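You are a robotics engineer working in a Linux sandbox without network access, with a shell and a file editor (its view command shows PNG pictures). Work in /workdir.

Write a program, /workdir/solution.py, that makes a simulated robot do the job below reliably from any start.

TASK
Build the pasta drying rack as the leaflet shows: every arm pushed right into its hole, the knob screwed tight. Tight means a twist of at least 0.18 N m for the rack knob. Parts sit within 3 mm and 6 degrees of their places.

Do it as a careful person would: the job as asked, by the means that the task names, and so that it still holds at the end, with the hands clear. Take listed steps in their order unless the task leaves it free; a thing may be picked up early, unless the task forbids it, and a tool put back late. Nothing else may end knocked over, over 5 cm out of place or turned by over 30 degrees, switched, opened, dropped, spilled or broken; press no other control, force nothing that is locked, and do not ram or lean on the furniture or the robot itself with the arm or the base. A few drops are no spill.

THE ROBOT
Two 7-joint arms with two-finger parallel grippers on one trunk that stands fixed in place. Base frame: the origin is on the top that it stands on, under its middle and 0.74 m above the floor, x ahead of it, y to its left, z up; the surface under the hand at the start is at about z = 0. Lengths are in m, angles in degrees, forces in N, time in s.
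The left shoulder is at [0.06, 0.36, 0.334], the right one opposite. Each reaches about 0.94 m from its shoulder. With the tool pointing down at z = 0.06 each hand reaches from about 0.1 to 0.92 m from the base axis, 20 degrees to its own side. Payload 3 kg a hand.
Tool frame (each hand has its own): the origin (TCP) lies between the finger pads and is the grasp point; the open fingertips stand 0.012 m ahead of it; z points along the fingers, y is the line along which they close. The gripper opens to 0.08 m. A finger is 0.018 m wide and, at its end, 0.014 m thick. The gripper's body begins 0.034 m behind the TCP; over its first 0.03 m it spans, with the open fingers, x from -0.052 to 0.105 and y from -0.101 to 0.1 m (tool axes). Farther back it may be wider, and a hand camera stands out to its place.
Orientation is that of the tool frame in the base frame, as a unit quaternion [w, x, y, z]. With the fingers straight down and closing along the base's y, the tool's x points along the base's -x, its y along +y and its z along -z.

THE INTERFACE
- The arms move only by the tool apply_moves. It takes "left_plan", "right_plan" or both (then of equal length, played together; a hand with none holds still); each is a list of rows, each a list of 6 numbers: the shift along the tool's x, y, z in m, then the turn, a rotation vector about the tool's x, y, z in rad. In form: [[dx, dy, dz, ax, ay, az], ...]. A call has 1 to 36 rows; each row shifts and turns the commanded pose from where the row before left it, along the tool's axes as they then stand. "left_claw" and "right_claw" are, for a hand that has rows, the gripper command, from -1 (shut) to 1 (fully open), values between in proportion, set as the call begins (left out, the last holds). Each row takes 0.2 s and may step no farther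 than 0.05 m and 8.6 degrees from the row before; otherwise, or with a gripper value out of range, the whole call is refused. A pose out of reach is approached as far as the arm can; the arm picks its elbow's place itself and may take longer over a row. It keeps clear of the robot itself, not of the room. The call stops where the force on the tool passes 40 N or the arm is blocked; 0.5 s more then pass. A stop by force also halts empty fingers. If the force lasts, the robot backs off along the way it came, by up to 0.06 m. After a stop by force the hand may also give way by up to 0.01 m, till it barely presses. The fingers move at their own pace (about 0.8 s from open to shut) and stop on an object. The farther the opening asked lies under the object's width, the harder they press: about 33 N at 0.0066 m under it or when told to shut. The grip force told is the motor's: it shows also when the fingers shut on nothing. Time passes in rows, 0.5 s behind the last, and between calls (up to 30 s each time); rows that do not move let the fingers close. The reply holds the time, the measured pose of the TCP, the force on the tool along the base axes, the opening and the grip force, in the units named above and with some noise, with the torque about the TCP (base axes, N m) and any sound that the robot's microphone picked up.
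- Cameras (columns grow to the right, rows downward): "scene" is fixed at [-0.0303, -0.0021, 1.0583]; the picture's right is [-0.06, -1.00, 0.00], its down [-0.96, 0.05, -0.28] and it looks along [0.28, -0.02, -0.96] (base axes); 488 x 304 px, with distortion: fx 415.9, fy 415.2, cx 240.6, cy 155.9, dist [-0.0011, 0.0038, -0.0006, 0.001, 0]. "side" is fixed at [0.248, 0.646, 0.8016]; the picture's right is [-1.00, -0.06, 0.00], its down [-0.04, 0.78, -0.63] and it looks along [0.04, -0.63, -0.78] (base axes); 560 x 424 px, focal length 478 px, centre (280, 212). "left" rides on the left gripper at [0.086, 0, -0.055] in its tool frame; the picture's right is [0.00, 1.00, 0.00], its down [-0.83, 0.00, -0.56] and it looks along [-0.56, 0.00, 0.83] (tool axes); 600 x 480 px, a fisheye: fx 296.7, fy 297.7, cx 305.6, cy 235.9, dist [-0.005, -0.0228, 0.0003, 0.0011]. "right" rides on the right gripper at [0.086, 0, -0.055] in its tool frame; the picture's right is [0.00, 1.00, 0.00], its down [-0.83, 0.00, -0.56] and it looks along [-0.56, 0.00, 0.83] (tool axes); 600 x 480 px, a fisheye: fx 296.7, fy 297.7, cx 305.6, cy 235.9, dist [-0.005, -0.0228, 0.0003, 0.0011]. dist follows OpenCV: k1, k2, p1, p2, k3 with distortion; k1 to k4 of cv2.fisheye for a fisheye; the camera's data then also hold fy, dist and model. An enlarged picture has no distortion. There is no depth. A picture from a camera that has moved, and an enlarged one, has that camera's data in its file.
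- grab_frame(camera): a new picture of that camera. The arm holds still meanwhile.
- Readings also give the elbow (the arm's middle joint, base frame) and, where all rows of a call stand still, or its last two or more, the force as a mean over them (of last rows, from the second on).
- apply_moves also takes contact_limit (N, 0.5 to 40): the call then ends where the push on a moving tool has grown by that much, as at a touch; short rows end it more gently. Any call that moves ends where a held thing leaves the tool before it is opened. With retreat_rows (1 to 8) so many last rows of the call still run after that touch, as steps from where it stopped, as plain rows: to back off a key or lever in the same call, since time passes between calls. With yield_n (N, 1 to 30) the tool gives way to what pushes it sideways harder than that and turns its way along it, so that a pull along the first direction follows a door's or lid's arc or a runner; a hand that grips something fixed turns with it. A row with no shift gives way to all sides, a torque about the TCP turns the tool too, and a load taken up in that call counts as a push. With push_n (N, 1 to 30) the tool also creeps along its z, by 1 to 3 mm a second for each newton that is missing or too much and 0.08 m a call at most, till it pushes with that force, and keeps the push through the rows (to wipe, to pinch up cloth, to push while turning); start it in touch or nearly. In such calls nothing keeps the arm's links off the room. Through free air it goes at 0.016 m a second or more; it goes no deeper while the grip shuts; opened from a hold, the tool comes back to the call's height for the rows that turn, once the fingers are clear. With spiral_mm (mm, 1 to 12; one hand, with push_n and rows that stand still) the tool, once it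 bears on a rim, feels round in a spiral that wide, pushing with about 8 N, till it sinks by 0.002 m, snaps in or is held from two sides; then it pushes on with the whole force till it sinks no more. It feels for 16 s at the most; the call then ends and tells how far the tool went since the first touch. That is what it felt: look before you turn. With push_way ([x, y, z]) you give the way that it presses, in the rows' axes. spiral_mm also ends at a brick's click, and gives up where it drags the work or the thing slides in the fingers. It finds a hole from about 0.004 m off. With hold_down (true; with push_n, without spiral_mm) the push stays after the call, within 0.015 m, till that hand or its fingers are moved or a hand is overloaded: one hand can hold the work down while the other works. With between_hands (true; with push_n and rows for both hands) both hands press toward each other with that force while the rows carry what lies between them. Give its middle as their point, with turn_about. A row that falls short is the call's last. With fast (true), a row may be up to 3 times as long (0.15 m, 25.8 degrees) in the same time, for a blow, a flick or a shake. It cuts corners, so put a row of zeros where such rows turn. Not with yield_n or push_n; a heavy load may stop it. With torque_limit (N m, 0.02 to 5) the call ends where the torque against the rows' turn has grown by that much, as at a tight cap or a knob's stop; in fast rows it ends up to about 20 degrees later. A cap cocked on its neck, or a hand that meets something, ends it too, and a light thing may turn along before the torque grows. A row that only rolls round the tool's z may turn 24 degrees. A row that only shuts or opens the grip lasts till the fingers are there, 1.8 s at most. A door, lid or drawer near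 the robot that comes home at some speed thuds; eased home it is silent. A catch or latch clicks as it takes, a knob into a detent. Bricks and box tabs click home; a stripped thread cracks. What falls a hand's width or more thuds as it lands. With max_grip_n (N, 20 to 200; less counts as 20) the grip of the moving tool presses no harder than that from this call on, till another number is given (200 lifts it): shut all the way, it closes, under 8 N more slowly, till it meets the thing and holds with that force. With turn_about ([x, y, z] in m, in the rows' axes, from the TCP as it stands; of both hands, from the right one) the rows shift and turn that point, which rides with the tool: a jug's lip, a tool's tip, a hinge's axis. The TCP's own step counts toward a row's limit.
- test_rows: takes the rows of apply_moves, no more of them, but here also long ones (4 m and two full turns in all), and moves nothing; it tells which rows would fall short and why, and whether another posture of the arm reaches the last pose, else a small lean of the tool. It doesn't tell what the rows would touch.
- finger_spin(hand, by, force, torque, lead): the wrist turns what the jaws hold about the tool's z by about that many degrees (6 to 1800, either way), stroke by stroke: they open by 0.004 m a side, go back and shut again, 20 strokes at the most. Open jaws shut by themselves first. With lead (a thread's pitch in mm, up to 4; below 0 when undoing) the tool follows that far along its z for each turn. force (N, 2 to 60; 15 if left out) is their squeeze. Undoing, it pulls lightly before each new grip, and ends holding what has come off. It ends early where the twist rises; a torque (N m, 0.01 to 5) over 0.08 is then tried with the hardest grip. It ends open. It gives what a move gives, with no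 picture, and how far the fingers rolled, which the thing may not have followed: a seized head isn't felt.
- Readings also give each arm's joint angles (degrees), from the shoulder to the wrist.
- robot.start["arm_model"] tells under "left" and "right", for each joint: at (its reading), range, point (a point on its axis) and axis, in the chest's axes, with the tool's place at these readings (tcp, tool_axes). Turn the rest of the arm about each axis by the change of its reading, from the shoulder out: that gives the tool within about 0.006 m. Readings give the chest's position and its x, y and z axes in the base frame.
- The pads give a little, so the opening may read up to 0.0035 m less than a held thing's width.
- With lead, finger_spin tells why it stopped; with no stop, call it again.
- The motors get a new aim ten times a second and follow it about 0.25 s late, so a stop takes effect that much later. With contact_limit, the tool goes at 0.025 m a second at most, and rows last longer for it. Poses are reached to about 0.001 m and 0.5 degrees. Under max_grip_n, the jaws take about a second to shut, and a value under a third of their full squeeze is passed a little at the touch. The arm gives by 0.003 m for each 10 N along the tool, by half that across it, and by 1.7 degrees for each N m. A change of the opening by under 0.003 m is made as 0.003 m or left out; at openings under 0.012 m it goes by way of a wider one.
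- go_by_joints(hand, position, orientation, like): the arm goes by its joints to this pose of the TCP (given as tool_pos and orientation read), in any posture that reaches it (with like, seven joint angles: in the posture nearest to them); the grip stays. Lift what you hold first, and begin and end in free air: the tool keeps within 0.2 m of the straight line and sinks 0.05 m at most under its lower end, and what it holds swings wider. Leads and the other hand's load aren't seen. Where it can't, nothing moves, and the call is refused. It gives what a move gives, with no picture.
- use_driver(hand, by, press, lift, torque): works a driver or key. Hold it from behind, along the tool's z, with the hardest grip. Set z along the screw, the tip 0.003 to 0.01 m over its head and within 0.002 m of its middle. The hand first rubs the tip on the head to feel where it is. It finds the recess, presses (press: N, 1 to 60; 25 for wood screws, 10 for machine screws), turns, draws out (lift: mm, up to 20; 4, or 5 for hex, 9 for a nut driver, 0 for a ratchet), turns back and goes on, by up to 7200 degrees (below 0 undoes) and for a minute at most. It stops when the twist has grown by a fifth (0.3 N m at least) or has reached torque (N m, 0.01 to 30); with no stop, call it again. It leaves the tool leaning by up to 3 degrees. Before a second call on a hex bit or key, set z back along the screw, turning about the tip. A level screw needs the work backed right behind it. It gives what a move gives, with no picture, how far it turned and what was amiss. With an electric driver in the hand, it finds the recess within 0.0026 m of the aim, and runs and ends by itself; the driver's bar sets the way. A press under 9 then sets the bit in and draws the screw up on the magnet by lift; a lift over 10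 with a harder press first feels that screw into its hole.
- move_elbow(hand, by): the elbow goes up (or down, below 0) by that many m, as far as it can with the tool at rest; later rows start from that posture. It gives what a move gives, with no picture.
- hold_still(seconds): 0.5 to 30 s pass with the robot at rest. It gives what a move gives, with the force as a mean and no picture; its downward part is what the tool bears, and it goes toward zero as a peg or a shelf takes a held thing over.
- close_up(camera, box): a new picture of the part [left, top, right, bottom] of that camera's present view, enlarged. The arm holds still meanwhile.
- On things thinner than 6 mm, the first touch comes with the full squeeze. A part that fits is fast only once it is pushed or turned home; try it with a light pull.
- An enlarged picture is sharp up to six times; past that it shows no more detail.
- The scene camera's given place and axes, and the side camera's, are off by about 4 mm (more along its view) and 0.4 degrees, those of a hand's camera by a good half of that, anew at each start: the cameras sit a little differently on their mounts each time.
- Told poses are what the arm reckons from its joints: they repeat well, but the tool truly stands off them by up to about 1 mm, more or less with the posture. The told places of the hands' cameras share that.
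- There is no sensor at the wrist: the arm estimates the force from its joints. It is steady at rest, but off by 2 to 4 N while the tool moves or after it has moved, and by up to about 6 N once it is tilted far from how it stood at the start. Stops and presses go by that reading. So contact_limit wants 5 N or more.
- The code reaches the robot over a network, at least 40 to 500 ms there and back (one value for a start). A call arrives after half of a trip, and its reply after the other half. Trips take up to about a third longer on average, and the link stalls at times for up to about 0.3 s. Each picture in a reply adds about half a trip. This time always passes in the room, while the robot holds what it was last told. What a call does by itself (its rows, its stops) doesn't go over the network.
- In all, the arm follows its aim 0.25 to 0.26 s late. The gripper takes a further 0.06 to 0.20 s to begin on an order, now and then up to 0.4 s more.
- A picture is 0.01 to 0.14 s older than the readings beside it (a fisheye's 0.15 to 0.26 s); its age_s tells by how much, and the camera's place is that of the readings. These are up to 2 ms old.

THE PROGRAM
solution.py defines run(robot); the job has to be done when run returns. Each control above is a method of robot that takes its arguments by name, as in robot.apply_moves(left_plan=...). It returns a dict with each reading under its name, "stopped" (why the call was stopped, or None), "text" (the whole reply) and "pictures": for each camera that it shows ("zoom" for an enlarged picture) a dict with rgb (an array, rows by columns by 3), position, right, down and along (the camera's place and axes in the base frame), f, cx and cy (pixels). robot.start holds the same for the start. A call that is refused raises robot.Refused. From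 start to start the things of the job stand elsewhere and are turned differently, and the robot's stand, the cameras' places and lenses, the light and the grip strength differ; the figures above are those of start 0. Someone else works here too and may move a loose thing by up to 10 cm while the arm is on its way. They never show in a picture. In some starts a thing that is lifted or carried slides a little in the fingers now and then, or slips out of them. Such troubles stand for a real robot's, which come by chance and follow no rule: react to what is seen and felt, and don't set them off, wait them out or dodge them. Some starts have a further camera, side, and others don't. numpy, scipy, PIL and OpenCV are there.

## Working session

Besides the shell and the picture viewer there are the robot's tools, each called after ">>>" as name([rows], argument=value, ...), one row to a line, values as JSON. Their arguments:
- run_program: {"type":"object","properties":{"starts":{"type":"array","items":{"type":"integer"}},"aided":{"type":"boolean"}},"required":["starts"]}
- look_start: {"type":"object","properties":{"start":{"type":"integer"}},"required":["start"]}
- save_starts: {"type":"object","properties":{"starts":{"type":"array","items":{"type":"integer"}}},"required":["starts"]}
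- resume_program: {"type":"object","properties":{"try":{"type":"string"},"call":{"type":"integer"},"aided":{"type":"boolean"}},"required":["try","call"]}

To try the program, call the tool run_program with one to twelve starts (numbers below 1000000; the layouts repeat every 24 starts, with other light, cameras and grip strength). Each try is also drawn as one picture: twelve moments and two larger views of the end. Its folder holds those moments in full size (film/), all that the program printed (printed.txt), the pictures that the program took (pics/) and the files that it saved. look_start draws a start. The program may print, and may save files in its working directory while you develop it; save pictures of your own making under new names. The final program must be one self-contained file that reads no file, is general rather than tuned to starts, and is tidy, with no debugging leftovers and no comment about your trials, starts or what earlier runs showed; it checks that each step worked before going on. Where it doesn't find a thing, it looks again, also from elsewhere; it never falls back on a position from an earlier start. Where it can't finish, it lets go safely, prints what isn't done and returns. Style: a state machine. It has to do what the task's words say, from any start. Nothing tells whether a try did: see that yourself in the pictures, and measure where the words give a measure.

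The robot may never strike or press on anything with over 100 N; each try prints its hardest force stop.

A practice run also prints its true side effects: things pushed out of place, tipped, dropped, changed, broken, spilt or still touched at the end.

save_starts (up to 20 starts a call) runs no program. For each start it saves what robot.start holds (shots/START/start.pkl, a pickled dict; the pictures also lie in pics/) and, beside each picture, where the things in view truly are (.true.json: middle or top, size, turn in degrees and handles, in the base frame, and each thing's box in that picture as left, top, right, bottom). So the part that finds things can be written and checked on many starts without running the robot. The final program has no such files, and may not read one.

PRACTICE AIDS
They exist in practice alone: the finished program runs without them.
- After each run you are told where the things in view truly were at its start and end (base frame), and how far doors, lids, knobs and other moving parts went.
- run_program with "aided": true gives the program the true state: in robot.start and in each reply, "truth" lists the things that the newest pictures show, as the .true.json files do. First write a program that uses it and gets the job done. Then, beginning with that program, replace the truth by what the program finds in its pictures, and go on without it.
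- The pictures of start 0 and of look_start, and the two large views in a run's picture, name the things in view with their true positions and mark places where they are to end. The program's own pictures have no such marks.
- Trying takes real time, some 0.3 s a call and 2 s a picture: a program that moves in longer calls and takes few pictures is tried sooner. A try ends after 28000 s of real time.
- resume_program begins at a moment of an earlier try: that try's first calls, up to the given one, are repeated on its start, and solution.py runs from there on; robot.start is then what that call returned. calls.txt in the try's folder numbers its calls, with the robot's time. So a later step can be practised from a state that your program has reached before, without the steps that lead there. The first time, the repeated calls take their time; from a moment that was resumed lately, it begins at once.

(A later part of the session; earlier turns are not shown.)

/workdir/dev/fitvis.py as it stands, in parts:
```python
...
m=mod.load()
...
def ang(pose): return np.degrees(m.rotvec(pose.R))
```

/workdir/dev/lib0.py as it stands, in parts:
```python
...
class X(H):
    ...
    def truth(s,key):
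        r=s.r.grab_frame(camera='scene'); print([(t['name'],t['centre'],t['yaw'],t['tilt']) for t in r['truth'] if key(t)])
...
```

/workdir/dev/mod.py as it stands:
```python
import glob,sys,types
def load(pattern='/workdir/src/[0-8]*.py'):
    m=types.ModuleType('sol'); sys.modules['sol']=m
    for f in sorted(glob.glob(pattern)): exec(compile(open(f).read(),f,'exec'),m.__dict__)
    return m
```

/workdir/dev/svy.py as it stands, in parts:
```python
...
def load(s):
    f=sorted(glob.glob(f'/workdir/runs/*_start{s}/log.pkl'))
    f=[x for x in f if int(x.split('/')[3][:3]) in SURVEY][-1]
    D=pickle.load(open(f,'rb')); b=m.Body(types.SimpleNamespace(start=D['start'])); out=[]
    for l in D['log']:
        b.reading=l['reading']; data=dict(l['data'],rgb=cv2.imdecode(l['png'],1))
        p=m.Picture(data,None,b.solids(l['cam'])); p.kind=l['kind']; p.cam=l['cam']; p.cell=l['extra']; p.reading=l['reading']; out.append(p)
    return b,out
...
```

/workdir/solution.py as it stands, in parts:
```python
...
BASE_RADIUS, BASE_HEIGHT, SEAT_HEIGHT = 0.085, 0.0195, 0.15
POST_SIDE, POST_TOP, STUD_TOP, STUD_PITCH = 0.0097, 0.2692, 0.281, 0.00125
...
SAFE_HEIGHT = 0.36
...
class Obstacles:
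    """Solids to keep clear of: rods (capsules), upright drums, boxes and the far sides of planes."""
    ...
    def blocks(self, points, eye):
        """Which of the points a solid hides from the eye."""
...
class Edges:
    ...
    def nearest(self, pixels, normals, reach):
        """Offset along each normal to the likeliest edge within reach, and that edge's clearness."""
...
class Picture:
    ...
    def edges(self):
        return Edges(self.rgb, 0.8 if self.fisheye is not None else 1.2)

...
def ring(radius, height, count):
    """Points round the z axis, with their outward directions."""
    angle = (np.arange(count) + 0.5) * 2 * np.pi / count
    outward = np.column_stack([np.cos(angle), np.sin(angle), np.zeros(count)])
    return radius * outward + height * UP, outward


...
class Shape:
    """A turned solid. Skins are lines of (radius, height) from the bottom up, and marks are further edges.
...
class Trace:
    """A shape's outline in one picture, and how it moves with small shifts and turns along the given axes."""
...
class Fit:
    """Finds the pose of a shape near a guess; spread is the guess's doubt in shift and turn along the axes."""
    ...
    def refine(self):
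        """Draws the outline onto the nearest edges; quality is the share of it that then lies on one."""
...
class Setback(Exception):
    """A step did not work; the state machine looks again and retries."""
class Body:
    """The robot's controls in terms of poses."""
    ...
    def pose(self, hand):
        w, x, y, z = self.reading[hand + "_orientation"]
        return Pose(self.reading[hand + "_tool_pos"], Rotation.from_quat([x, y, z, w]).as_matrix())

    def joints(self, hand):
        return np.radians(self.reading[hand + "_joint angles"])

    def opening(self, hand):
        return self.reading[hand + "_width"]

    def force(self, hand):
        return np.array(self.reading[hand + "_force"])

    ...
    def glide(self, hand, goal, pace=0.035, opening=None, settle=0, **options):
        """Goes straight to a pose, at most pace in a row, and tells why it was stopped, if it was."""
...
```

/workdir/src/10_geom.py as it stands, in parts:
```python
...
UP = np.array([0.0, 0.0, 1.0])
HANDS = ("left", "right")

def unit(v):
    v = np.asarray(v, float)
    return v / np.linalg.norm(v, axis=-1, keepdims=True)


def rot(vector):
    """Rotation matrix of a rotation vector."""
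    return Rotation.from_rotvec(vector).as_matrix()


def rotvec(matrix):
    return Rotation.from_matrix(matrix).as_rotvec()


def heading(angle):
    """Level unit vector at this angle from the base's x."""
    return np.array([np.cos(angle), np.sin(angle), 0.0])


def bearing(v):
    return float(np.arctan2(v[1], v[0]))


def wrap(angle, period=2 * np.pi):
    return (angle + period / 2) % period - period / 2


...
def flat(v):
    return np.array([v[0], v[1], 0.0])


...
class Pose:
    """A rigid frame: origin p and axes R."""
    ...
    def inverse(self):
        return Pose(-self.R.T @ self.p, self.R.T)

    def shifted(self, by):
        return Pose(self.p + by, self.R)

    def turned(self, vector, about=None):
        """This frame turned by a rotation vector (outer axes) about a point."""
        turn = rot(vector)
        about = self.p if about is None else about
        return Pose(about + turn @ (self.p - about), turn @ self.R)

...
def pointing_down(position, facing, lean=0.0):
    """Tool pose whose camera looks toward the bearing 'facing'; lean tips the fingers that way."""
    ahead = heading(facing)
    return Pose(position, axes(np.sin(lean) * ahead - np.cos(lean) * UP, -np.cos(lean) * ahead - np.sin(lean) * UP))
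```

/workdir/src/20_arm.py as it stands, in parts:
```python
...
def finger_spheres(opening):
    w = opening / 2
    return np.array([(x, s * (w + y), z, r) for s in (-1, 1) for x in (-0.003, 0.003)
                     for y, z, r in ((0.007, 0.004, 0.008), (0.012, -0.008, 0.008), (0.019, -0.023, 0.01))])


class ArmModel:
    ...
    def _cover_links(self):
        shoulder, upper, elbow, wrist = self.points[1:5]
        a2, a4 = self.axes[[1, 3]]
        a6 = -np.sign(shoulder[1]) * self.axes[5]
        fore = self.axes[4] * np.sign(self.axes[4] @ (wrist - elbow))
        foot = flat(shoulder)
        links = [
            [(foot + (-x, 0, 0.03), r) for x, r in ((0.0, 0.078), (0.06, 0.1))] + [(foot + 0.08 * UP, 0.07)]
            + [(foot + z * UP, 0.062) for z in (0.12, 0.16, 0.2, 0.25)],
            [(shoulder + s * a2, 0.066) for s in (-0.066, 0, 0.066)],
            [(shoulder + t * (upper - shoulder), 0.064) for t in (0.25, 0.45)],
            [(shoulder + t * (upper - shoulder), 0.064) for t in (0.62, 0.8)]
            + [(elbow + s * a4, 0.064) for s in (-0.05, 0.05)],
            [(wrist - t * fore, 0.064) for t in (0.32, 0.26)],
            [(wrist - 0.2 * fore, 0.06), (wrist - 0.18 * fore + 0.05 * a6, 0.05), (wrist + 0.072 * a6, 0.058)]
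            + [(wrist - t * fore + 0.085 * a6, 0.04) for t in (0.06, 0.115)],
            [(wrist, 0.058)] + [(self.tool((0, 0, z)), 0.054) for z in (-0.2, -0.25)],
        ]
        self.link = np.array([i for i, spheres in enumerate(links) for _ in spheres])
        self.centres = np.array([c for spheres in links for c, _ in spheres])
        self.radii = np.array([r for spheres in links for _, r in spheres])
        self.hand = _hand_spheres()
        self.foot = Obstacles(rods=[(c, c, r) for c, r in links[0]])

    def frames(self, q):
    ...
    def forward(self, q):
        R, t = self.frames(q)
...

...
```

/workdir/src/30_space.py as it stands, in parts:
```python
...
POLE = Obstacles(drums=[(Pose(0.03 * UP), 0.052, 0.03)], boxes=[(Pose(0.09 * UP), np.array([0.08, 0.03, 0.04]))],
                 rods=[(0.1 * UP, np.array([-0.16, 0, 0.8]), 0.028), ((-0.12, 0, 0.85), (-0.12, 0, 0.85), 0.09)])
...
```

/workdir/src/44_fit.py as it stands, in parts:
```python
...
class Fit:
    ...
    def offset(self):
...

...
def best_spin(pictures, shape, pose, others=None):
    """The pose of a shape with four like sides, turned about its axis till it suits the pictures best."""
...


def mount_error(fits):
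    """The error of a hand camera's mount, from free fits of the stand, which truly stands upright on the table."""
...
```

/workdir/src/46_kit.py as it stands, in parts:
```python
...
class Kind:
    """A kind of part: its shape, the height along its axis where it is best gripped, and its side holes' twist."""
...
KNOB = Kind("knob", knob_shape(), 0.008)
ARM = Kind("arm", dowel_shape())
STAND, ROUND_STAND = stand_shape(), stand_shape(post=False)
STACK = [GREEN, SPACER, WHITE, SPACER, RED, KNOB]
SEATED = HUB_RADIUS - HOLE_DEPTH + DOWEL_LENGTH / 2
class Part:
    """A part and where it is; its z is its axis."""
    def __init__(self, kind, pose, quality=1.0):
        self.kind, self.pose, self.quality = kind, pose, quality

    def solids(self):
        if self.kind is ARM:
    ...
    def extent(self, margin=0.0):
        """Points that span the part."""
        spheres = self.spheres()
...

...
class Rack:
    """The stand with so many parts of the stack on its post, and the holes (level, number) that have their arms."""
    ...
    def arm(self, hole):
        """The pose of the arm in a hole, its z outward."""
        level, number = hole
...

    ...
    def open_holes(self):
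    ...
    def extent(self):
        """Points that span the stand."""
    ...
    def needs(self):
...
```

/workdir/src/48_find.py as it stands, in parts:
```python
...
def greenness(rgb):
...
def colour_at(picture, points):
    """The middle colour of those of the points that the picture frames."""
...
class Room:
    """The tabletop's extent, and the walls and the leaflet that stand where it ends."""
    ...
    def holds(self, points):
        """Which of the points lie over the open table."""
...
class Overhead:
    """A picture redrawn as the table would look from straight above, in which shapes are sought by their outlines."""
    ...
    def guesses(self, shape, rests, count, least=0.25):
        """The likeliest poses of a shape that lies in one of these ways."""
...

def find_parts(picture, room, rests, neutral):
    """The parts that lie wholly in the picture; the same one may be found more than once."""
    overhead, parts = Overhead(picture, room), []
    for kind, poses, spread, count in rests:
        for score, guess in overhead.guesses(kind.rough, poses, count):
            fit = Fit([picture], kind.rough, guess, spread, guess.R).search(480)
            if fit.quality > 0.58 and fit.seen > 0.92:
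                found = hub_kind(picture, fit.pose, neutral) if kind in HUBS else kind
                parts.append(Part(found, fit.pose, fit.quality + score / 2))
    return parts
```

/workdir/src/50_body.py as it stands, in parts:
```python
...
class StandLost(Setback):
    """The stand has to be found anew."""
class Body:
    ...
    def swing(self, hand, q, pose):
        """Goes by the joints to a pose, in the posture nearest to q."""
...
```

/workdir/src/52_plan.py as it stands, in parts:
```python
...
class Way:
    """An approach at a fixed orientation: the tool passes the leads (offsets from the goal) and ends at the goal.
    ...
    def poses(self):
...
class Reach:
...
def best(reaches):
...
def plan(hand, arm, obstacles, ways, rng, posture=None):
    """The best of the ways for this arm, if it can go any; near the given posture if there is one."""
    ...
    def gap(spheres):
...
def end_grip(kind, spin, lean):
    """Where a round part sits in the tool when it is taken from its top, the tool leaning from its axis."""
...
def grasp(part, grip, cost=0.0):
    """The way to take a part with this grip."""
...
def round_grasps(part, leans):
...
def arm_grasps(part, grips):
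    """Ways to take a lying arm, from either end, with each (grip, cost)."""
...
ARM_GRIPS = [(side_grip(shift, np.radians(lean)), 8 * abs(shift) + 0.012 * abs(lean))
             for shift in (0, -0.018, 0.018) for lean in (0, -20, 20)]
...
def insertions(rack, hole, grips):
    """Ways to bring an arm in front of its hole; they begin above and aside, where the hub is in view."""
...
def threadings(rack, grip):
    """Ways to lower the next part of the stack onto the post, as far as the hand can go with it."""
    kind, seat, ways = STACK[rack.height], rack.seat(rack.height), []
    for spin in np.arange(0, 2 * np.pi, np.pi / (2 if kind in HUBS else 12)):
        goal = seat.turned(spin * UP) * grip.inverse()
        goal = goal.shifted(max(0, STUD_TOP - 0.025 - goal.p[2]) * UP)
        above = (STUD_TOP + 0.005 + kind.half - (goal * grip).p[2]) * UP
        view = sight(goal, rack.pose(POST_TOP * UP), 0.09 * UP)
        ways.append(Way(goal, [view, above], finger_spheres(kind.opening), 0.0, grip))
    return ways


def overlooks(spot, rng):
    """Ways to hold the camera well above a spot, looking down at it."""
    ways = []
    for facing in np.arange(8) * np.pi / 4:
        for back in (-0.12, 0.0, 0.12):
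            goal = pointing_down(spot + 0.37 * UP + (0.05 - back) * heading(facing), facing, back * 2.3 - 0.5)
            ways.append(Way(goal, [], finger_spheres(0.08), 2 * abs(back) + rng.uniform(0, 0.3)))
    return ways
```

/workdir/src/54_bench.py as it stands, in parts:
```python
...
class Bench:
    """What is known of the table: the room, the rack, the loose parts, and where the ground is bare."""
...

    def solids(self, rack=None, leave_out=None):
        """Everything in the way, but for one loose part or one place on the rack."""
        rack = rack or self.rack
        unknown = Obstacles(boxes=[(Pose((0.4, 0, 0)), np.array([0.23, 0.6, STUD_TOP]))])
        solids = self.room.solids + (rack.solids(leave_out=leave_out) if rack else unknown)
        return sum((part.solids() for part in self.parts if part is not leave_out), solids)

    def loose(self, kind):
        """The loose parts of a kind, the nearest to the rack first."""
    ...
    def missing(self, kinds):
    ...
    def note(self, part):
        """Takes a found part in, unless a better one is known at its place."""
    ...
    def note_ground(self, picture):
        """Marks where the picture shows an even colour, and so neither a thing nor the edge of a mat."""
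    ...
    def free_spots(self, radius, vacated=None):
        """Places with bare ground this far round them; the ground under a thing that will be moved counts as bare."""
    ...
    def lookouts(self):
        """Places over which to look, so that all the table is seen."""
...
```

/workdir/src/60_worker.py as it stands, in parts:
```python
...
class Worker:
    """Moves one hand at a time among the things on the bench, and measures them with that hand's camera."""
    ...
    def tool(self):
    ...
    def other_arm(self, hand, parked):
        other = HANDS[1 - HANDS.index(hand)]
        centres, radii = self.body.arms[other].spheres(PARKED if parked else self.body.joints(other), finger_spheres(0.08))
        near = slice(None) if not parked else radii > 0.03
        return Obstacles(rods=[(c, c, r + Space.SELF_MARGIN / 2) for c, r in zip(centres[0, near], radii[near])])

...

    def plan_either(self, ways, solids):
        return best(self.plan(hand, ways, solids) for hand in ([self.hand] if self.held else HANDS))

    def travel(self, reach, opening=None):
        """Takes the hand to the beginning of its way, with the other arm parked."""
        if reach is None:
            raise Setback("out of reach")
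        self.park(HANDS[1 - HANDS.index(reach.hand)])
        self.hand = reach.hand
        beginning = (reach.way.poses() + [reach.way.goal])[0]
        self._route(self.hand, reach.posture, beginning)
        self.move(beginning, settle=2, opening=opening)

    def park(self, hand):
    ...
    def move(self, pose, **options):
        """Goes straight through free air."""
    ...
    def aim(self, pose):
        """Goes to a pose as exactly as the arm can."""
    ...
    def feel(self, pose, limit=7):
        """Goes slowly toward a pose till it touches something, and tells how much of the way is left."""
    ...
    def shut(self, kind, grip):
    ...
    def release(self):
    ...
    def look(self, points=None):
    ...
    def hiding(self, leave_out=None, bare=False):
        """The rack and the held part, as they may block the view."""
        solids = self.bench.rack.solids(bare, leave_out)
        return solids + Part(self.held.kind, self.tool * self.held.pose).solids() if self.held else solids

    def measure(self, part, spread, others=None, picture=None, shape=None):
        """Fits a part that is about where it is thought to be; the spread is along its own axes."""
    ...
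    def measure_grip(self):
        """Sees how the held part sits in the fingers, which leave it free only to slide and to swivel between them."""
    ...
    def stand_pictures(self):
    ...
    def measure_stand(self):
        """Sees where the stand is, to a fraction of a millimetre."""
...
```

```bash
cd /workdir && python3 - <<'E'
def sub(f,a,b):
    s=open(f).read(); assert a in s,(f,a); open(f,'w').write(s.replace(a,b))
s=open('src/52_plan.py').read()
s=s[:s.index('def overlooks')]+'''def overlooks(spot, solids, rng):
    """Ways to hold the camera well above a spot, looking down at it past the solids."""
    ways, round_about = [], spot + np.vstack([ring(0.05, 0, 6)[0], ring(0.12, 0, 12)[0]])
    for facing in np.arange(8) * np.pi / 4:
        for back in (-0.12, 0.0, 0.12):
            goal = pointing_down(spot + 0.37 * UP + (0.05 - back) * heading(facing), facing, 2.3 * back - 0.5)
            hidden = solids.blocks(round_about, goal((0.086, 0, -0.055))).mean()
            ways.append(Way(goal, [], finger_spheres(0.08), 2 * abs(back) + 2 * hidden + rng.uniform(0, 0.2)))
    return ways


def stand_views(rack, facings):
    """Ways to hold the hand over the post, its camera turned to one of the facings; the first is preferred."""
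    return [Way(pointing_down(rack.pose.p + SAFE_HEIGHT * UP, facing), [], finger_spheres(0.08), abs(wrap(facing - facings[0])) / 2)
            for facing in facings]
'''
s=s.replace("STUD_TOP - 0.025 - goal.p[2]","STUD_TOP - 0.024 - goal.p[2]")
open('src/52_plan.py','w').write(s)
sub('src/46_kit.py','''        self.kind, self.pose, self.quality = kind, pose, quality
''','''        self.kind, self.pose, self.quality = kind, pose, quality
        self.handy = False  # whether it is known to lie where it can be taken when its turn comes
''')
sub('src/54_bench.py','''    def solids(self, rack=None, leave_out=None):''','''    def solids(self, rack=None, leave_out=None, bare=False):''')
sub('src/54_bench.py','rack.solids(leave_out=leave_out)','rack.solids(bare, leave_out)')
sub('src/60_worker.py','''    def plan_either(self, ways, solids):
        return best(self.plan(hand, ways, solids) for hand in ([self.hand] if self.held else HANDS))
''','''    def plan_either(self, ways, solids):
        """Plans for the hand that is at work, and for the other as well if that one is free to rest and has it hard."""
        reach = self.plan(self.hand, ways, solids)
        if self.held or (reach and reach.score > 0.5):
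            return reach
        return best([reach, self.plan(other_hand(self.hand), ways, solids)])
''')
sub('src/60_worker.py','other = HANDS[1 - HANDS.index(hand)]','other = other_hand(hand)')
sub('src/60_worker.py','self.park(HANDS[1 - HANDS.index(reach.hand)])','self.park(other_hand(reach.hand))')
sub('src/10_geom.py','''def unit(v):''','''def other_hand(hand):
    return HANDS[1 - HANDS.index(hand)]


def unit(v):''')
sub('src/20_arm.py','''        self.foot = Obstacles(rods=[(c, c, r) for c, r in links[0]])
''','''        self.foot = Obstacles(rods=[(c, c, r) for c, r in links[0] + [(shoulder, 0.07)]])
''')
E
cat > src/70_choose.py <<'E'
# ---------------------------------------------------------------- choosing what to do

LEANS = np.radians([0, -20, 20, -35, -50])


class Errand:
    """A part to take by this reach, the state that puts it away, and the hole that it is for, if any."""

    def __init__(self, part, reach, then, score, hole=None):
        self.part, self.reach, self.then, self.score, self.hole = part, reach, then, score, hole


def worth(option):
    return option.score if option else -2.0


class Chooser:
    """Works out which hand does what, and what has to be moved first so that every step can be reached."""

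    def __init__(self, worker):
        self.worker, self.bench = worker, worker.bench

    def insertion(self, hand, hole, grips=ARM_GRIPS, rack=None):
        rack = rack or self.bench.rack
        return self.worker.plan(hand, insertions(rack, hole, grips), self.bench.solids(rack, hole[0]))

    def threading(self, hand, grip, rack=None):
        rack = rack or self.bench.rack
        return self.worker.plan(hand, threadings(rack, grip), self.bench.solids(rack, bare=True))

    def hardest_hole(self, pose):
        """How easy the hardest of all holes would be to fill with the stand at this pose."""
        scores = []
        for hole in Rack(pose).holes():
            rack = Rack(pose, hole[0] + 1, set(Rack(pose).holes(hole[0] + 1)) - {hole})
            left = worth(self.insertion(HANDS[0], hole, rack=rack))
            scores.append(left if left > 0.3 else max(left, worth(self.insertion(HANDS[1], hole, rack=rack))))
        return min(scores)

    def better_site(self):
        """A pose near by for the bare stand, if there is too little room round it where it is."""
        bench, here = self.bench, self.bench.rack.pose
        score, site = self.hardest_hole(here), None
        if score > 0:
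            return None
        fixed = sum((arm.foot for arm in self.worker.body.arms.values()), bench.room.solids)
        spots = bench.free_spots(BASE_RADIUS + 0.006, bench.rack.solids())
        merit = 3 * np.minimum(fixed.distance(spots + 0.26 * UP), 0.235) - np.linalg.norm(spots - here.p, axis=1)
        for spot in spots[np.argsort(-merit)[:5]]:
            there = self.hardest_hole(Pose(spot, here.R))
            if there > score + 0.2:
                score, site = there, Pose(spot, here.R)
            if score > 0.2:
                break
        return site

    def stacking(self, part, rack):
        """The errand that puts a part on the post of this rack."""
        errands = []
        for hand in HANDS:
            take = self.worker.plan(hand, round_grasps(part, LEANS[:1] if part.kind is KNOB else LEANS), self.bench.solids(rack, part))
            put = take and self.threading(hand, take.way.grip, rack)
            if put:
                then = State.SCREW if part.kind is KNOB else State.THREAD
                errands.append(Errand(part, take, then, take.score + min(put.score - 0.5, 0)))
        return best(errands)

    def clearing(self):
        """The errand that moves a part from where it could hardly be taken when its turn comes, if there is one."""
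        rack = self.bench.rack
        for level in range(rack.height, len(STACK)):
            kind = STACK[level]
            parts = self.bench.loose(kind)[STACK[rack.height:level].count(kind):]
            if not parts or parts[0].handy:
                continue
            part = parts[0]
            later = worth(self.stacking(part, rack.before(level)))
            if later < 0.2:
                now = self.worker.plan_either(round_grasps(part, LEANS), self.bench.solids(leave_out=part))
                if worth(now) > later + 0.3:
                    return Errand(part, now, State.SET_DOWN, now.score)
            part.handy = True
        return None

    def resting_place(self, hand, kind):
        """A bare spot from which this hand can easily take a part, even beside the finished rack."""
        bench, rack = self.bench, self.bench.rack.before(len(STACK) - 1)
        spots = bench.free_spots(kind.radius + 0.02)
        solids = sum((arm.foot for arm in self.worker.body.arms.values()), bench.solids(rack))
        span = np.linalg.norm(spots - flat(self.worker.body.arms[hand].shoulder), axis=1)
        merit = 3 * np.minimum(solids.distance(spots + 0.17 * UP), 0.14) - np.abs(span - 0.45) / 3
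        ways = [grasp(Part(kind, Pose(spot + (kind.half + 0.004) * UP)), end_grip(kind, spin, 0), 0.01 * rank)
                for rank, spot in enumerate(spots[np.argsort(-merit)[:30]]) for spin in np.arange(6) * np.pi / 3]
        reach = ways and self.worker.plan(hand, ways, solids)
        return flat(reach.way.goal.p) if reach else None

    def arming(self):
        """The errand that brings an arm to an open hole: the arms near the rack go first, each by its easier hand."""
        holes = self.bench.rack.open_holes()
        puts = {(hand, hole): self.insertion(hand, hole) for hand in HANDS for hole in holes}
        found = None
        for rank, part in enumerate(self.bench.loose(ARM)):
            solids = self.bench.solids(leave_out=part)
            for hand in HANDS:
                hole = max(holes, key=lambda hole: min(worth(puts[hand, hole]), 0.4) - worth(puts[other_hand(hand), hole]) / 3)
                put = puts[hand, hole]
                take = put and self.worker.plan(hand, arm_grasps(part, [(put.way.grip, 0)]), solids)
                if put and worth(take) < 0.2:
                    take = self.worker.plan(hand, arm_grasps(part, ARM_GRIPS), solids)
                    put = take and self.insertion(hand, hole, [(take.way.grip, 0)])
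                if take and put:
                    score = min(take.score, put.score) + (take.score + put.score) / 4 - 0.1 * rank
                    found = best([found, Errand(part, take, State.INSERT, score, hole)])
            if worth(found) > 0.35 - 0.1 * rank:
                break
        return found
E
cat > src/90_job.py <<'E'
# ---------------------------------------------------------------- the job


class State(Enum):
    SURVEY = auto()
    FIND_STAND = auto()
    CALIBRATE = auto()
    SEARCH = auto()
    MOVE_STAND = auto()
    CHOOSE = auto()
    PICK = auto()
    SET_DOWN = auto()
    THREAD = auto()
    INSERT = auto()
    SCREW = auto()
    INSPECT = auto()
    RECOVER = auto()
    FINISH = auto()
    END = auto()


class Job:
    """The state machine: each state is the method of its name, which returns the next state."""

    def __init__(self, robot):
        self.robot, self.body = robot, Body(robot)
        self.bench = self.worker = self.chooser = self.errand = self.trouble = self.clue = None
        self.neutral, self.sited, self.setbacks = {}, False, 0

    def run(self):
        state = State.SURVEY
        while state is not State.END:
            try:
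                state = getattr(self, state.name.lower())()
            except (Setback, self.robot.Refused) as trouble:
                self.trouble, self.setbacks = trouble, self.setbacks + 1
                state = State.END if state is State.FINISH else State.RECOVER

    def survey(self):
        """Lifts both hands over the table and sees where its edges, the walls and the leaflet are."""
        body = self.body
        for hand, side in zip(HANDS, (1, -1)):
            here = body.pose(hand)
            body.glide(hand, here.shifted(max(0, SAFE_HEIGHT - here.p[2]) * UP))
            body.glide(hand, pointing_down((0.38, 0.36 * side, 0.42), 0), settle=2)
        self.bench = Bench(Room([body.look(hand) for hand in HANDS]))
        self.worker = Worker(body, self.bench)
        self.chooser = Chooser(self.worker)
        return State.FIND_STAND

    def find_stand(self):
        body, bench = self.body, self.bench
        for camera in ("left", "right", "scene"):
            for _, guess in Overhead(body.look(camera), bench.room, 0.003).guesses(ROUND_STAND, [Pose()], 2):
                picture = body.look(camera, Rack(guess).extent())
                fit = Fit([picture], ROUND_STAND, guess, (0.006, 0.006, 0.004, 0.003, 0.003, 0)).search()
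                if fit.quality > 0.5:
                    bench.rack = Rack(Pose(flat(fit.pose.p)))
                    return State.CALIBRATE
        raise Setback("the stand is not to be seen")

    def calibrate(self):
        """Looks at the stand from three sides with each hand, to correct its camera and to see how the post is turned."""
        worker, rack, turns = self.worker, self.bench.rack, []
        for hand in HANDS:
            fits, toward = [], bearing(rack.pose.p - self.body.arms[hand].shoulder)
            for turn in np.radians([-75, 0, 75]):
                views = stand_views(rack, toward + turn + np.radians([0, -20, 20, -40, 40]))
                worker.travel(worker.plan(hand, views, self.bench.solids()))
                pictures = worker.stand_pictures()
                fit = Fit(pictures, ROUND_STAND, rack.pose, (0.007, 0.007, 0.005, 0.005, 0.005, 0)).search()
                if fit.quality < 0.5:
                    raise StandLost("the stand is not where it was")
                fits.append(fit)
                spun = best_spin(pictures[1:], STAND, fit.pose)
                turns.append(bearing(Fit(pictures, STAND, spun, (0.0002, 0.0002, 0.0002, 0, 0, 0.05)).refine().pose.x))
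                self.neutral[hand] = greenness(colour_at(pictures[0], fit.pose(ring(0.06, BASE_HEIGHT, 60)[0])))
            self.body.correction[hand] *= mount_error(fits)
        middle = np.angle(np.exp(4j * np.array(turns)).sum()) / 4
        rack.pose = Pose(rack.pose.p, rot((middle + np.median(wrap(np.array(turns) - middle, np.pi / 2))) * UP))
        worker.measure_stand()
        return State.SEARCH

    def search(self):
        """Looks over the table, from the clue outward, till no part is missing."""
        worker, bench = self.worker, self.bench
        clue = bench.rack.pose.p if self.clue is None else self.clue
        spots, last = bench.lookouts(), clue
        while spots and (missing := bench.missing(bench.rack.needs())):
            spot = last = spots.pop(np.argmin([np.linalg.norm(spot - clue) + np.linalg.norm(spot - last) / 2 for spot in spots]))
            standing = sum((arm.foot for arm in self.body.arms.values()), POLE + bench.rack.solids())
            reach = bench.room.holds(spot + ring(0.08, 0, 8)[0]).any() and worker.plan_either(overlooks(spot, standing, worker.rng), bench.solids())
            if reach:
                worker.travel(reach)
                picture = worker.look(spot + ring(0.2, 0, 16)[0])
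                picture.blockers += POLE + bench.rack.solids()
                bench.note_ground(picture)
                for part in find_parts(picture, bench.room, USUAL_RESTS, self.neutral[worker.hand]):
                    bench.note(part)
        if missing := bench.missing(bench.rack.needs()):
            raise Setback(f"no {missing[0].name} is to be found")
        return State.CHOOSE if self.sited else State.MOVE_STAND

    def move_stand(self):
        """Lifts the bare stand by its post to a place near by, if the hands couldn't reach round it where it is."""
        worker, rack = self.worker, self.bench.rack
        site = self.chooser.better_site()
        if site:
            ways = [grasp(Part(POST, rack.pose), end_grip(POST, spin, 0)) for spin in np.arange(4) * np.pi / 2]
            reach = worker.plan_either(ways, self.bench.solids(bare=True))
            worker.travel(reach, POST.opening)
            hold = reach.way.grip.inverse()
            if worker.feel(worker.measure_stand() * hold) > 0.002:
                raise Setback("the hand met something at the post")
            worker.shut(POST, reach.way.grip)
            self.body.glide(worker.hand, worker.tool.shifted(0.008 * UP), pace=0.004)
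            self.body.glide(worker.hand, (site * hold).shifted(0.008 * UP), pace=0.008, contact_limit=10)
            self.body.glide(worker.hand, Pose(flat(worker.tool.p), site.R) * hold, pace=0.003)
            worker.release()
            rack.pose = Pose(flat(worker.tool.p), site.R)
            worker.move(worker.tool.shifted(0.1 * UP), settle=2)
            worker.measure_stand()
        self.sited = True
        return State.CHOOSE

    def choose(self):
        """Picks the next step of the leaflet, or a part that has to be moved out of the way first."""
        bench, rack = self.bench, self.bench.rack
        if not rack.needs():
            return State.INSPECT
        if bench.missing(rack.needs()):
            return State.SEARCH
        self.errand = self.chooser.clearing()
        if not self.errand and rack.open_holes():
            self.errand = self.chooser.arming()
        elif not self.errand:
            self.errand = self.chooser.stacking(bench.loose(STACK[rack.height])[0], rack)
        if not self.errand:
            raise Setback("the next part can't be reached")
        return State.PICK

    def pick(self):
        """Looks at the part once more from close by, takes it and lifts it."""
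        worker, part, way = self.worker, self.errand.part, self.errand.reach.way
        kind, expected = part.kind, way.goal * way.grip
        worker.travel(self.errand.reach, kind.opening)
        spread = (0.004, 0.003, 0.004, 0.02, 0.02, 0) if kind is ARM else (0.003, 0.003, 0.004, 0.1, 0.1, 0)
        fit = worker.measure(Part(kind, expected), spread, worker.hiding(), shape=kind.rough)
        if fit.quality < 0.55:
            self.bench.parts.remove(part)
            raise Setback(f"the {kind.name} is not where it was", expected.p)
        part.pose = fit.pose
        distance, angle = expected.gap(fit.pose)
        if distance > 0.012 or angle > 0.2:
            return State.CHOOSE
        goal = fit.pose * way.grip.inverse()
        worker.move(goal.shifted(-0.035 * goal.z))
        if worker.feel(goal) > 0.003:
            worker.move(goal.shifted(way.leads[0]))
            raise Setback(f"the hand met something at the {kind.name}")
        self.bench.parts.remove(part)
        worker.shut(kind, worker.tool.inverse() * fit.pose)
        worker.move(goal.shifted(way.leads[0]), pace=0.015, settle=1)
        worker.measure_grip()
        return self.errand.then

    def set_down(self):
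        """Stands the held part on a bare spot."""
        worker, kind, grip = self.worker, self.worker.held.kind, self.worker.held.pose
        spot = self.chooser.resting_place(worker.hand, kind)
        if spot is None:
            raise Setback("there is no bare spot")
        ways = [grasp(Part(kind, Pose(spot + (kind.half + 0.004) * UP, rot(spin * UP))), grip) for spin in np.arange(24) * np.pi / 12]
        reach = worker.plan(worker.hand, ways, self.bench.solids())
        worker.travel(reach)
        goal = reach.way.goal * grip * worker.measure_grip().inverse()
        worker.move(goal.shifted(0.015 * UP))
        worker.feel(goal.shifted(-0.006 * UP))
        part = Part(kind, worker.tool * worker.held.pose, 2.0)
        part.handy = True
        worker.release()
        self.bench.note(part)
        worker.move(reach.way.poses()[0])
        return State.CHOOSE

    def over_post(self):
        """Brings the held part just over the stud, and returns its way down."""
        worker, rack = self.worker, self.bench.rack
        worker.travel(self.chooser.threading(worker.hand, worker.held.pose))
        worker.measure_stand()
        way = min(threadings(rack, worker.measure_grip()), key=lambda way: worker.tool.gap(way.goal)[1])
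        worker.aim(way.poses()[-1])
        return way

    def thread(self):
        """Lowers a hub or a spacer onto the post, lets it slide to its seat and sees that it is there."""
        worker, rack = self.worker, self.bench.rack
        kind, way = worker.held.kind, self.over_post()
        if worker.feel(way.goal) > 0.002:
            worker.move(way.poses()[-1])
            raise Setback(f"the {kind.name} doesn't go onto the post")
        worker.release()
        worker.move(way.poses()[-1])
        worker.move(way.poses()[0], settle=2)
        seat = rack.seat(rack.height)
        fit = worker.measure(Part(kind, seat), (0.001, 0.001, 0.003, 0.01, 0.01, 0.04), worker.hiding())
        if fit.quality < 0.5 or abs(fit.pose.p[2] - seat.p[2]) > 0.003:
            raise Setback(f"the {kind.name} is not on its seat")
        rack.height += 1
        return State.CHOOSE

    def measure_hub(self, level):
        worker, seat = self.worker, self.bench.rack.seat(level)
        fit = worker.measure(Part(STACK[level], seat), (0.002, 0.002, 0.0007, 0.003, 0.003, 0.04), worker.hiding(level))
        if fit.quality < 0.5:
            raise StandLost("the rack is not where it was")
        return fit.pose

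    def insert(self):
        """Pushes the held arm into its hole till the stand gives way a little, lets go and sees that it is home."""
        worker, rack, hole = self.worker, self.bench.rack, self.errand.hole
        level = hole[0]
        reach = self.chooser.insertion(worker.hand, hole, [(worker.held.pose, 0)])
        worker.travel(reach)
        view, above, before = reach.way.leads
        seat = self.measure_hub(level) * rack.seat(level).inverse() * rack.arm(hole)
        worker.move((seat * worker.held.pose.inverse()).shifted(above), settle=1)
        goal = seat * worker.measure_grip().inverse()
        worker.move(goal.shifted(before))
        worker.aim(goal.shifted(before))
        worker.feel(goal.shifted(-0.002 * seat.z), 10)
        worker.release()
        worker.move(goal.shifted(0.04 * UP))
        worker.move(goal.shifted(view), settle=2)
        hub = self.measure_hub(level)
        fit = worker.measure(Part(ARM, seat), (0.002, 0.002, 0.003, 0.03, 0.03, 0), worker.hiding())
        if fit.quality < 0.5:
            raise Setback("the arm is not in its hole", seat.p)
        print("out", np.linalg.norm(fit.pose.p - hub.p) - SEATED)
        rack.filled.add(hole)
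        return State.CHOOSE

    def screw(self):
        """Sets the knob on the stud and turns it till it is tight."""
        worker, rack = self.worker, self.bench.rack
        way = self.over_post()
        print("left", worker.feel(way.goal, 5), worker.tool.p)
        for _ in range(4):
            self.body.reading = self.robot.finger_spin(hand=worker.hand, by=1800, force=20, torque=0.25, lead=1.25)
            print(self.body.reading["text"][:400], worker.tool.p)
        worker.release()
        worker.move(worker.tool.shifted(0.08 * UP), settle=2)
        rack.height += 1
        return State.CHOOSE

    def inspect(self):
        return State.FINISH

    def recover(self):
        print(self.trouble)
        return State.FINISH

    def finish(self):
        return State.END


def run(robot):
    Job(robot).run()
E
python3 - <<'E'
def sub(f,a,b):
    s=open(f).read(); assert a in s,(f,a); open(f,'w').write(s.replace(a,b))
sub('/workdir/src/46_kit.py','STACK = [','POST = Kind("stand", Shape([[(0, 0.2), (POST_SIDE / 2, 0.2), (POST_SIDE / 2, POST_TOP), (0, POST_TOP)]]), 0.262)\nSTACK = [')
E
cat > dev/hook.py <<'E'
import time as _time, json as _json, os as _os
_log = open('log.txt', 'w'); _t0 = _time.time(); _n = [0]; _job = [None]; _truth = [[]]
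def _say(*a):
    print(f"{_time.time()-_t0:5.0f} {_job[0].body.reading['time']:6.1f} c{_n[0]}", *a, file=_log, flush=True)
def _mm(v): return np.round(np.asarray(v) * 1000, 1).tolist()
class _Spy:
    def __init__(self, robot): self.r = robot; self.start = robot.start; self.Refused = robot.Refused
    def __getattr__(self, name):
        f = getattr(self.r, name)
        def call(**k):
            try: out = f(**k)
            except self.Refused as e:
                _say('REFUSED', name, str(e)[:300]); raise
            _n[0] += 1
            if out.get('truth'): _truth[0] = out['truth']
            if out.get('stopped'): _say('STOP', name, out['stopped'][:200])
            if name == 'finger_spin': _say('SPIN', out['text'][:600].replace('\n', ' | '))
            for line in out.get('text', '').split('\n'):
                if 'sound' in line.lower() or 'heard' in line.lower(): _say('SOUND', line[:200])
            return out
        return call
def _draw(fit, tag):
    ims = []
    for p in fit.pictures:
        im = (255 * (p.rgb / 255.0) ** 0.7).astype(np.uint8).copy()
        t = Trace(p, fit.shape, fit.pose, np.eye(3), fit.others)
        if len(t.points):
            miss, clear = p.edges.nearest(t.pixels, t.normals, 2)
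            for (u, v), a, c in zip(t.pixels, miss, clear):
                cv2.circle(im, (int(u * 16), int(v * 16)), 20, (0, 255, 255) if c > 0.4 and abs(a) < 1.5 else (255, 0, 255), -1, cv2.LINE_AA, 4)
        ims.append(cv2.resize(im, (600, 600)))
    cv2.imwrite(f'f{_n[0]:04d}_{tag}.jpg', np.hstack(ims)[..., ::-1])
_refine = Fit.refine
def _logged(self):
    import sys
    out = _refine(self); f = sys._getframe(1)
    if f.f_code.co_name == 'search': f = f.f_back
    who = f.f_code.co_name
    if who != 'find_parts':
        o = self.offset(); tr = ''
        if _truth[0]:
            t = min(_truth[0], key=lambda t: np.linalg.norm((np.array(t['centre']) - (self.pose.p if self.shape.top < 0.2 else self.pose.p + 0.141 * UP))))
            tr = f"true {t['name'][-9:]} {_mm(self.pose.p - t['centre'])} yaw {t['yaw']} tilt {t['tilt']}"
        _say(f'  fit {who} q{self.quality:.2f} s{self.seen:.2f} p{_mm(self.pose.p)} d{_mm(o[:3])} {np.degrees(o[3:]).round(1).tolist()} yaw{np.degrees(bearing(self.pose.x)):.1f}', tr)
        _draw(self, who)
    return out
Fit.refine = _logged
def _wrap(cls, name, fmt):
    f = getattr(cls, name)
    def g(self, *a, **k):
        try: out = f(self, *a, **k)
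        except Setback as e:
            if cls is Job: _say('SETBACK', name, e)
            raise
        fmt(self, a, out); return out
    setattr(cls, name, g)
def _parts(j): return ' '.join(f"{p.kind.name[:3]}({p.pose.p[0]:.3f},{p.pose.p[1]:.3f},{p.pose.p[2]*1e3:.0f},q{p.quality:.2f})" for p in j.bench.parts)
def _state(name):
    def fmt(j, a, out):
        extra = ''
        if name == 'choose' and out is State.PICK:
            e = j.errand; extra = f"{e.part.kind.name} {_mm(e.part.pose.p)} {e.reach.hand} {e.then.name} {e.hole} score {e.score:.2f} q{np.degrees(e.reach.posture).round().tolist()}"
        if name == 'search': extra = _parts(j)
        if name == 'survey': r = j.bench.room; extra = f'{r.front:.3f} {r.right:.3f} {r.left:.3f} {r.leaflet}'
        if name == 'calibrate': extra = str({h: (_mm(j.body.correction[h].p), np.degrees(rotvec(j.body.correction[h].R)).round(2).tolist()) for h in HANDS}) + f' yaw {np.degrees(bearing(j.bench.rack.pose.x)):.1f}'
        _say(name.upper(), '->', out.name, extra)
    return fmt
for _s in State:
    if _s is not State.END: _wrap(Job, _s.name.lower(), _state(_s.name.lower()))
_wrap(Worker, 'feel', lambda w, a, out: _say('  feel left', round(out * 1000, 1), 'F', w.body.force(w.hand).tolist(), 'off', _mm(w.tool.p - a[0].p)))
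_wrap(Worker, 'shut', lambda w, a, out: _say('  shut', w.body.opening(w.hand)))
_wrap(Worker, 'travel', lambda w, a, out: _say('  at', w.hand, f'{a[0].score:.2f}', _mm(w.tool.p), 'dq', np.degrees(np.abs(w.body.joints(w.hand) - a[0].posture).max()).round()))
def run(robot):
    j = _job[0] = Job(_Spy(robot))
    _pre = globals().get('_prepare')
    if _pre: _pre(j)
    j.run()
    if j.bench: cv2.imwrite('bare.png', j.bench.bare.astype(np.uint8) * 255)
E
cat > dev/build.sh <<'E'
#!/bin/bash
# build.sh [extra files]: joins src/ (and the extra files) into solution.py
cd /workdir
python3 - "$@" <<'P'
import glob,sys
files=sorted(glob.glob('src/*.py'))+sys.argv[1:]
parts=[open(f).read().strip('\n') for f in files]
out=parts[0]+'\n\n'+parts[1]+'\n\n\n'+'\n\n\n'.join(parts[2:])+'\n'
open('solution.py','w').write(out)
P
python3 -m py_compile solution.py
E
sed -i "s#src/\[0-8\]\*.py#src/*.py#" dev/mod.py; dev/build.sh dev/hook.py; cat > /tmp/t13.py <<'E'
from svy import *
import truth
for s in (0,14):
    b,P=load(s)
    F=[p for p in P if p.kind=='fish' and abs(p.frame.x[1])>0.9]
    room=m.Room(F); print(room.front,room.right,room.left,room.leaflet)
    for p in F+[P[0]]:
        t=time.time(); G=m.Overhead(p,room,0.003).guesses(m.ROUND_STAND,[m.Pose()],2); print([(round(float(a),2),g.p) for a,g in G],time.time()-t)
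    for h in m.HANDS:
        fits=[m.Fit([p],m.ROUND_STAND,G[0][1],(0.007,0.007,0.005,0.005,0.005,0)).search() for p in P if p.kind=='cal' and p.cam==h]
        print([(round(f.quality,2),f.pose.p) for f in fits]); c=m.mount_error(fits); print(c.p*1e3,ang(c))
        for f in fits:
            p=f.pictures[0]; p.frame=p.told*c; g=m.Fit([p],m.ROUND_STAND,f.pose,(0.007,0.007,0.005,0.005,0.005,0)).search(); print('   ',g.pose.p*1e3,ang(g.pose))
    print([t['centre'] for t in truth.load(s) if 'stand' in t['name']])
E
./py /tmp/t13.py
```

```text
0.6950000000000005 -0.6949999999999997 0.6000000000000014 (np.float64(0.4700000000000003), np.float64(-0.2399999999999993), np.float64(0.09000000000000095))
[(0.41, array([ 0.2236, -0.0462,  0.    ]))] 0.0444490909576416
[(0.43, array([ 0.2236, -0.0392,  0.    ]))] 0.03855633735656738
[(0.69, array([ 0.2216, -0.0421,  0.    ]))] 0.1521162986755371
[(0.85, array([ 0.2241, -0.0429,  0.0006])), (0.9, array([ 0.2248, -0.0442,  0.0006])), (0.82, array([ 0.2253, -0.0418,  0.0002]))]
[-0.4075  0.4661  0.8239] [0.016  0.1667 0.1305]
    [225.4103 -43.1537   0.2029] [-0.0351  0.0205 -0.    ]
    [225.3868 -43.0545   0.1717] [ 0.0093  0.0006 -0.    ]
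    [225.4247 -43.0783  -0.2702] [ 0.0129 -0.0066  0.    ]
[(0.83, array([ 0.2257, -0.0444,  0.0014])), (0.86, array([ 0.2243, -0.042 ,  0.0016])), (0.8, array([ 0.228 , -0.0437,  0.0015]))]
[0.2843 0.1011 2.078 ] [-0.1284 -0.004  -0.0137]
    [226.4717 -42.4028  -0.1693] [-0.0182  0.0093 -0.    ]
    [226.4562 -42.2242   0.0794] [-0.0294 -0.0212 -0.    ]
    [226.2825 -42.3477  -0.0719] [-0.0508 -0.022   0.    ]
[[0.226, -0.043, 0.141]]
0.7450000000000006 -0.8849999999999999 0.6000000000000014 (np.float64(0.5100000000000003), np.float64(-0.4099999999999995), np.float64(-0.09999999999999921))
[] 0.04817056655883789
[(0.5, array([ 0.2447, -0.2695,  0.    ]))] 0.04968452453613281
[(0.72, array([ 0.2439, -0.2695,  0.    ])), (0.26, array([ 0.1206, -0.077 ,  0.    ]))] 0.11760830879211426
[(0.85, array([ 0.2488, -0.272 , -0.0005])), (0.85, array([ 0.2486, -0.2716, -0.001 ])), (0.85, array([ 0.2486, -0.2716, -0.001 ]))]
[-0.0338  0.0507 -0.0811] [-0.1892 -0.2297 -0.1504]
    [ 247.4841 -274.0654   -0.0938] [ 0.0401  0.0304 -0.0001]
    [ 247.278  -273.6668   -0.792 ] [ 0.1809  0.0087 -0.0003]
    [ 247.3142 -273.693    -0.711 ] [ 0.1725  0.0018 -0.0003]
[(0.78, array([ 0.2458, -0.2716, -0.0023])), (0.84, array([ 0.2446, -0.269 , -0.0023])), (0.8, array([ 0.2482, -0.2711, -0.0037]))]
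[ 1.15    2.8183 -1.3201] [-0.0177  0.0205 -0.0354]
    [ 246.8062 -269.7554    0.3531] [ 0.0197 -0.0312  0.    ]
    [ 246.641  -269.5087    0.3367] [-0.0078 -0.0068  0.    ]
    [ 246.7164 -269.629    -1.09  ] [-0.0766 -0.0222 -0.    ]
[[0.246, -0.269, 0.141]]
```

>>> run_program(starts=[19], aided=true)

```text
start 19: the program ran to its end; ended at 10 s after 9 calls; force stops 0; side effects: none; picture: runs/017_start19/film.png
truly, at the start (base frame, m): pasta rack stand middle [0.29, -0.016, 0.141], turned -179.0 degrees; green rack hub middle [0.146, 0.134, 0.013], turned 118.0 degrees; rack arm middle [0.39, 0.34, 0.024], turned 0.0 degrees; rack arm middle [0.396, -0.234, 0.024], turned 2.0 degrees; rack arm middle [0.39, 0.3, 0.024], turned 0.0 degrees; rack arm middle [0.397, -0.273, 0.024], turned 2.0 degrees; rack spacer middle [0.251, -0.23, 0.019], turned -111.0 degrees; white rack hub middle [0.248, 0.33, 0.021], turned -60.0 degrees; rack arm middle [0.39, 0.26, 0.024], turned 0.0 degrees; rack arm middle [0.398, -0.313, 0.024], turned 2.0 degrees; rack arm middle [0.39, 0.22, 0.024], turned 0.0 degrees; rack arm middle [0.4, -0.353, 0.024], turned 2.0 degrees; rack spacer middle [0.361, -0.192, 0.016], turned 17.0 degrees; red rack hub middle [0.248, 0.24, 0.021], turned -30.0 degrees; rack arm middle [0.39, 0.18, 0.024], turned 0.0 degrees; rack arm middle [0.401, -0.393, 0.024], turned 2.0 degrees
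truly, at the end (base frame, m): pasta rack stand middle [0.29, -0.016, 0.141], turned -179.0 degrees; green rack hub middle [0.146, 0.134, 0.013], turned 118.0 degrees; rack arm middle [0.39, 0.34, 0.024], turned 0.0 degrees; rack arm middle [0.396, -0.234, 0.024], turned 2.0 degrees; rack arm middle [0.39, 0.3, 0.024], turned 0.0 degrees; rack arm middle [0.397, -0.273, 0.024], turned 2.0 degrees; rack spacer middle [0.251, -0.23, 0.019], turned -111.0 degrees; white rack hub middle [0.248, 0.33, 0.021], turned -60.0 degrees; rack arm middle [0.39, 0.26, 0.024], turned 0.0 degrees; rack arm middle [0.398, -0.313, 0.024], turned 2.0 degrees; rack arm middle [0.39, 0.22, 0.024], turned 0.0 degrees; rack arm middle [0.4, -0.353, 0.024], turned 2.0 degrees; rack spacer middle [0.361, -0.192, 0.016], turned 17.0 degrees; red rack hub middle [0.248, 0.24, 0.021], turned -30.0 degrees; rack arm middle [0.39, 0.18, 0.024], turned 0.0 degrees; rack arm middle [0.401, -0.393, 0.024], turned 2.0 degrees
it found no way there; nothing moved
```

```bash
cd /workdir && cat runs/017_start19/log.txt runs/017_start19/calls.txt; cat dev/t_gbj.py; cat runs/*_start19/printed.txt | grep -i "refus\|way" | head
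```

```text
    8    7.1 c6 SURVEY -> FIND_STAND 0.745 -0.685 0.600 (np.float64(0.5200000000000004), np.float64(-0.21999999999999928), np.float64(0.13000000000000098))
   12    7.1 c8   fit find_stand q0.86 s0.80 p[286.6, -15.8, 1.0] d[-0.4, 0.3, 1.0] [0.1, 0.0, -0.0] yaw-0.0 true ack stand [-3.4, 0.2, -140.0] yaw -179.0 tilt 0
   12    7.1 c8 FIND_STAND -> CALIBRATE 
   12    7.1 c8 REFUSED go_by_joints it found no way there; nothing moved
   12    7.1 c8 RECOVER -> FINISH 
   12    7.1 c8 FINISH -> END 
1 0.9 s apply_moves
2 2.7 s apply_moves
3 3.9 s apply_moves
4 7.1 s apply_moves
5 7.4 s grab_frame
6 7.9 s grab_frame
7 8.5 s grab_frame
8 8.9 s close_up
import time
def run(robot):
    np.set_printoptions(precision=4,suppress=True,linewidth=200)
    b=Body(robot); rng=np.random.default_rng(0)
    def go(hand,pose,seed=None):
        A=b.arms[hand]
        q,ok=A.solve(pose,b.joints(hand) if seed is None else np.radians(seed)); t0=b.reading['time']; w=time.time(); q0=b.joints(hand)
        try:
            b.swing(hand,q[0])
            print(hand,ok,'dq',np.degrees(abs(q[0]-q0).max()).round(),'dt',round(b.reading['time']-t0,1),'real',round(time.time()-w,1),'qerr',np.degrees(b.joints(hand)-q[0]).round(1),'perr',b.pose(hand).p-pose.p,b.reading['stopped'],[l for l in b.reading['text'].split('\n') if not l.startswith(('time','left','right','chest'))])
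        except robot.Refused as e: print(hand,'REFUSED',pose.p,e)
    go('left',pointing_down([0.4,0.35,0.35],0))
    go('left',pointing_down([0.4,0.35,0.34],0))
    go('left',pointing_down([0.39,0.3,0.06],0))
    go('left',pointing_down([0.39,0.3,0.045],0))
    go('left',pointing_down([0.39,0.3,0.3],3))
    go('left',pointing_down([0.62,0.05,0.15],0))
    go('left',pointing_down([0.4,0.35,0.3],0))
    go('left',pointing_down([0.248,0.33,0.15],0),[0,13,0,165,160,2,-126])
    go('left',pointing_down([0.248,0.33,0.06],0))
    go('left',pointing_down([0.4,0.35,0.3],0),[0,-20,0,135,0,60,0])
    go('right',pointing_down([0.33,-0.25,0.15],0))
    go('right',pointing_down([0.33,0.16,0.15],0))
    go('right',pointing_down([0.33,-0.25,0.35],0))
    for i in range(3):
        w=time.time(); robot.close_up(camera='right',box=[200,100,400,300]); print('closeup',time.time()-w)
    w=time.time(); robot.grab_frame(camera='right'); print('grab',time.time()-w)
    w=time.time(); robot.hold_still(seconds=5); print('still5',time.time()-w)
    w=time.time(); robot.hold_still(seconds=0.5); print('still.5',time.time()-w)
left REFUSED [0.62 0.05 0.15] it found no way there; nothing moved
left REFUSED [0.248 0.33  0.06 ] it found no way there; nothing moved
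it found no way there; nothing moved
```

```bash
cd /workdir && cat > dev/t_park.py <<'E'
def run(robot):
    np.set_printoptions(precision=3,suppress=True,linewidth=200)
    b=Body(robot)
    for hand, side in zip(HANDS, (1, -1)):
        b.glide(hand, pointing_down((0.38, 0.36 * side, 0.42), 0), settle=2)
    for hand in ('right','left'):
        A=b.arms[hand]; q0=b.joints(hand); p0=b.pose(hand); print(hand,np.degrees(q0))
        for q in ([-10,-65,0,122,0,105,-45],[0,-65,0,122,0,105,0],[0,-55,0,132,0,90,0],[0,-50,0,125,0,75,0],[0,-40,0,115,0,75,0],[0,-60,0,140,0,80,0],[0,-70,0,140,0,70,0],[0,-60,0,125,0,65,0],[-10,-50,0,140,0,90,-45],[-40,-50,0,140,0,90,0],[0,-80,0,150,0,70,0]):
            q=np.radians(q); P=A.forward(q); t=b.reading['time']
            try:
                st=b.swing(hand,q,P); print('ok ',np.degrees(q),P.p,P.z,np.degrees(b.joints(hand)).round(),st,round(b.reading['time']-t,1))
                b.swing(hand,q0,p0)
            except robot.Refused as e: print('REF',np.degrees(q),P.p,P.z,e)
E
dev/build.sh dev/t_park.py
```

```text
(no output)
```

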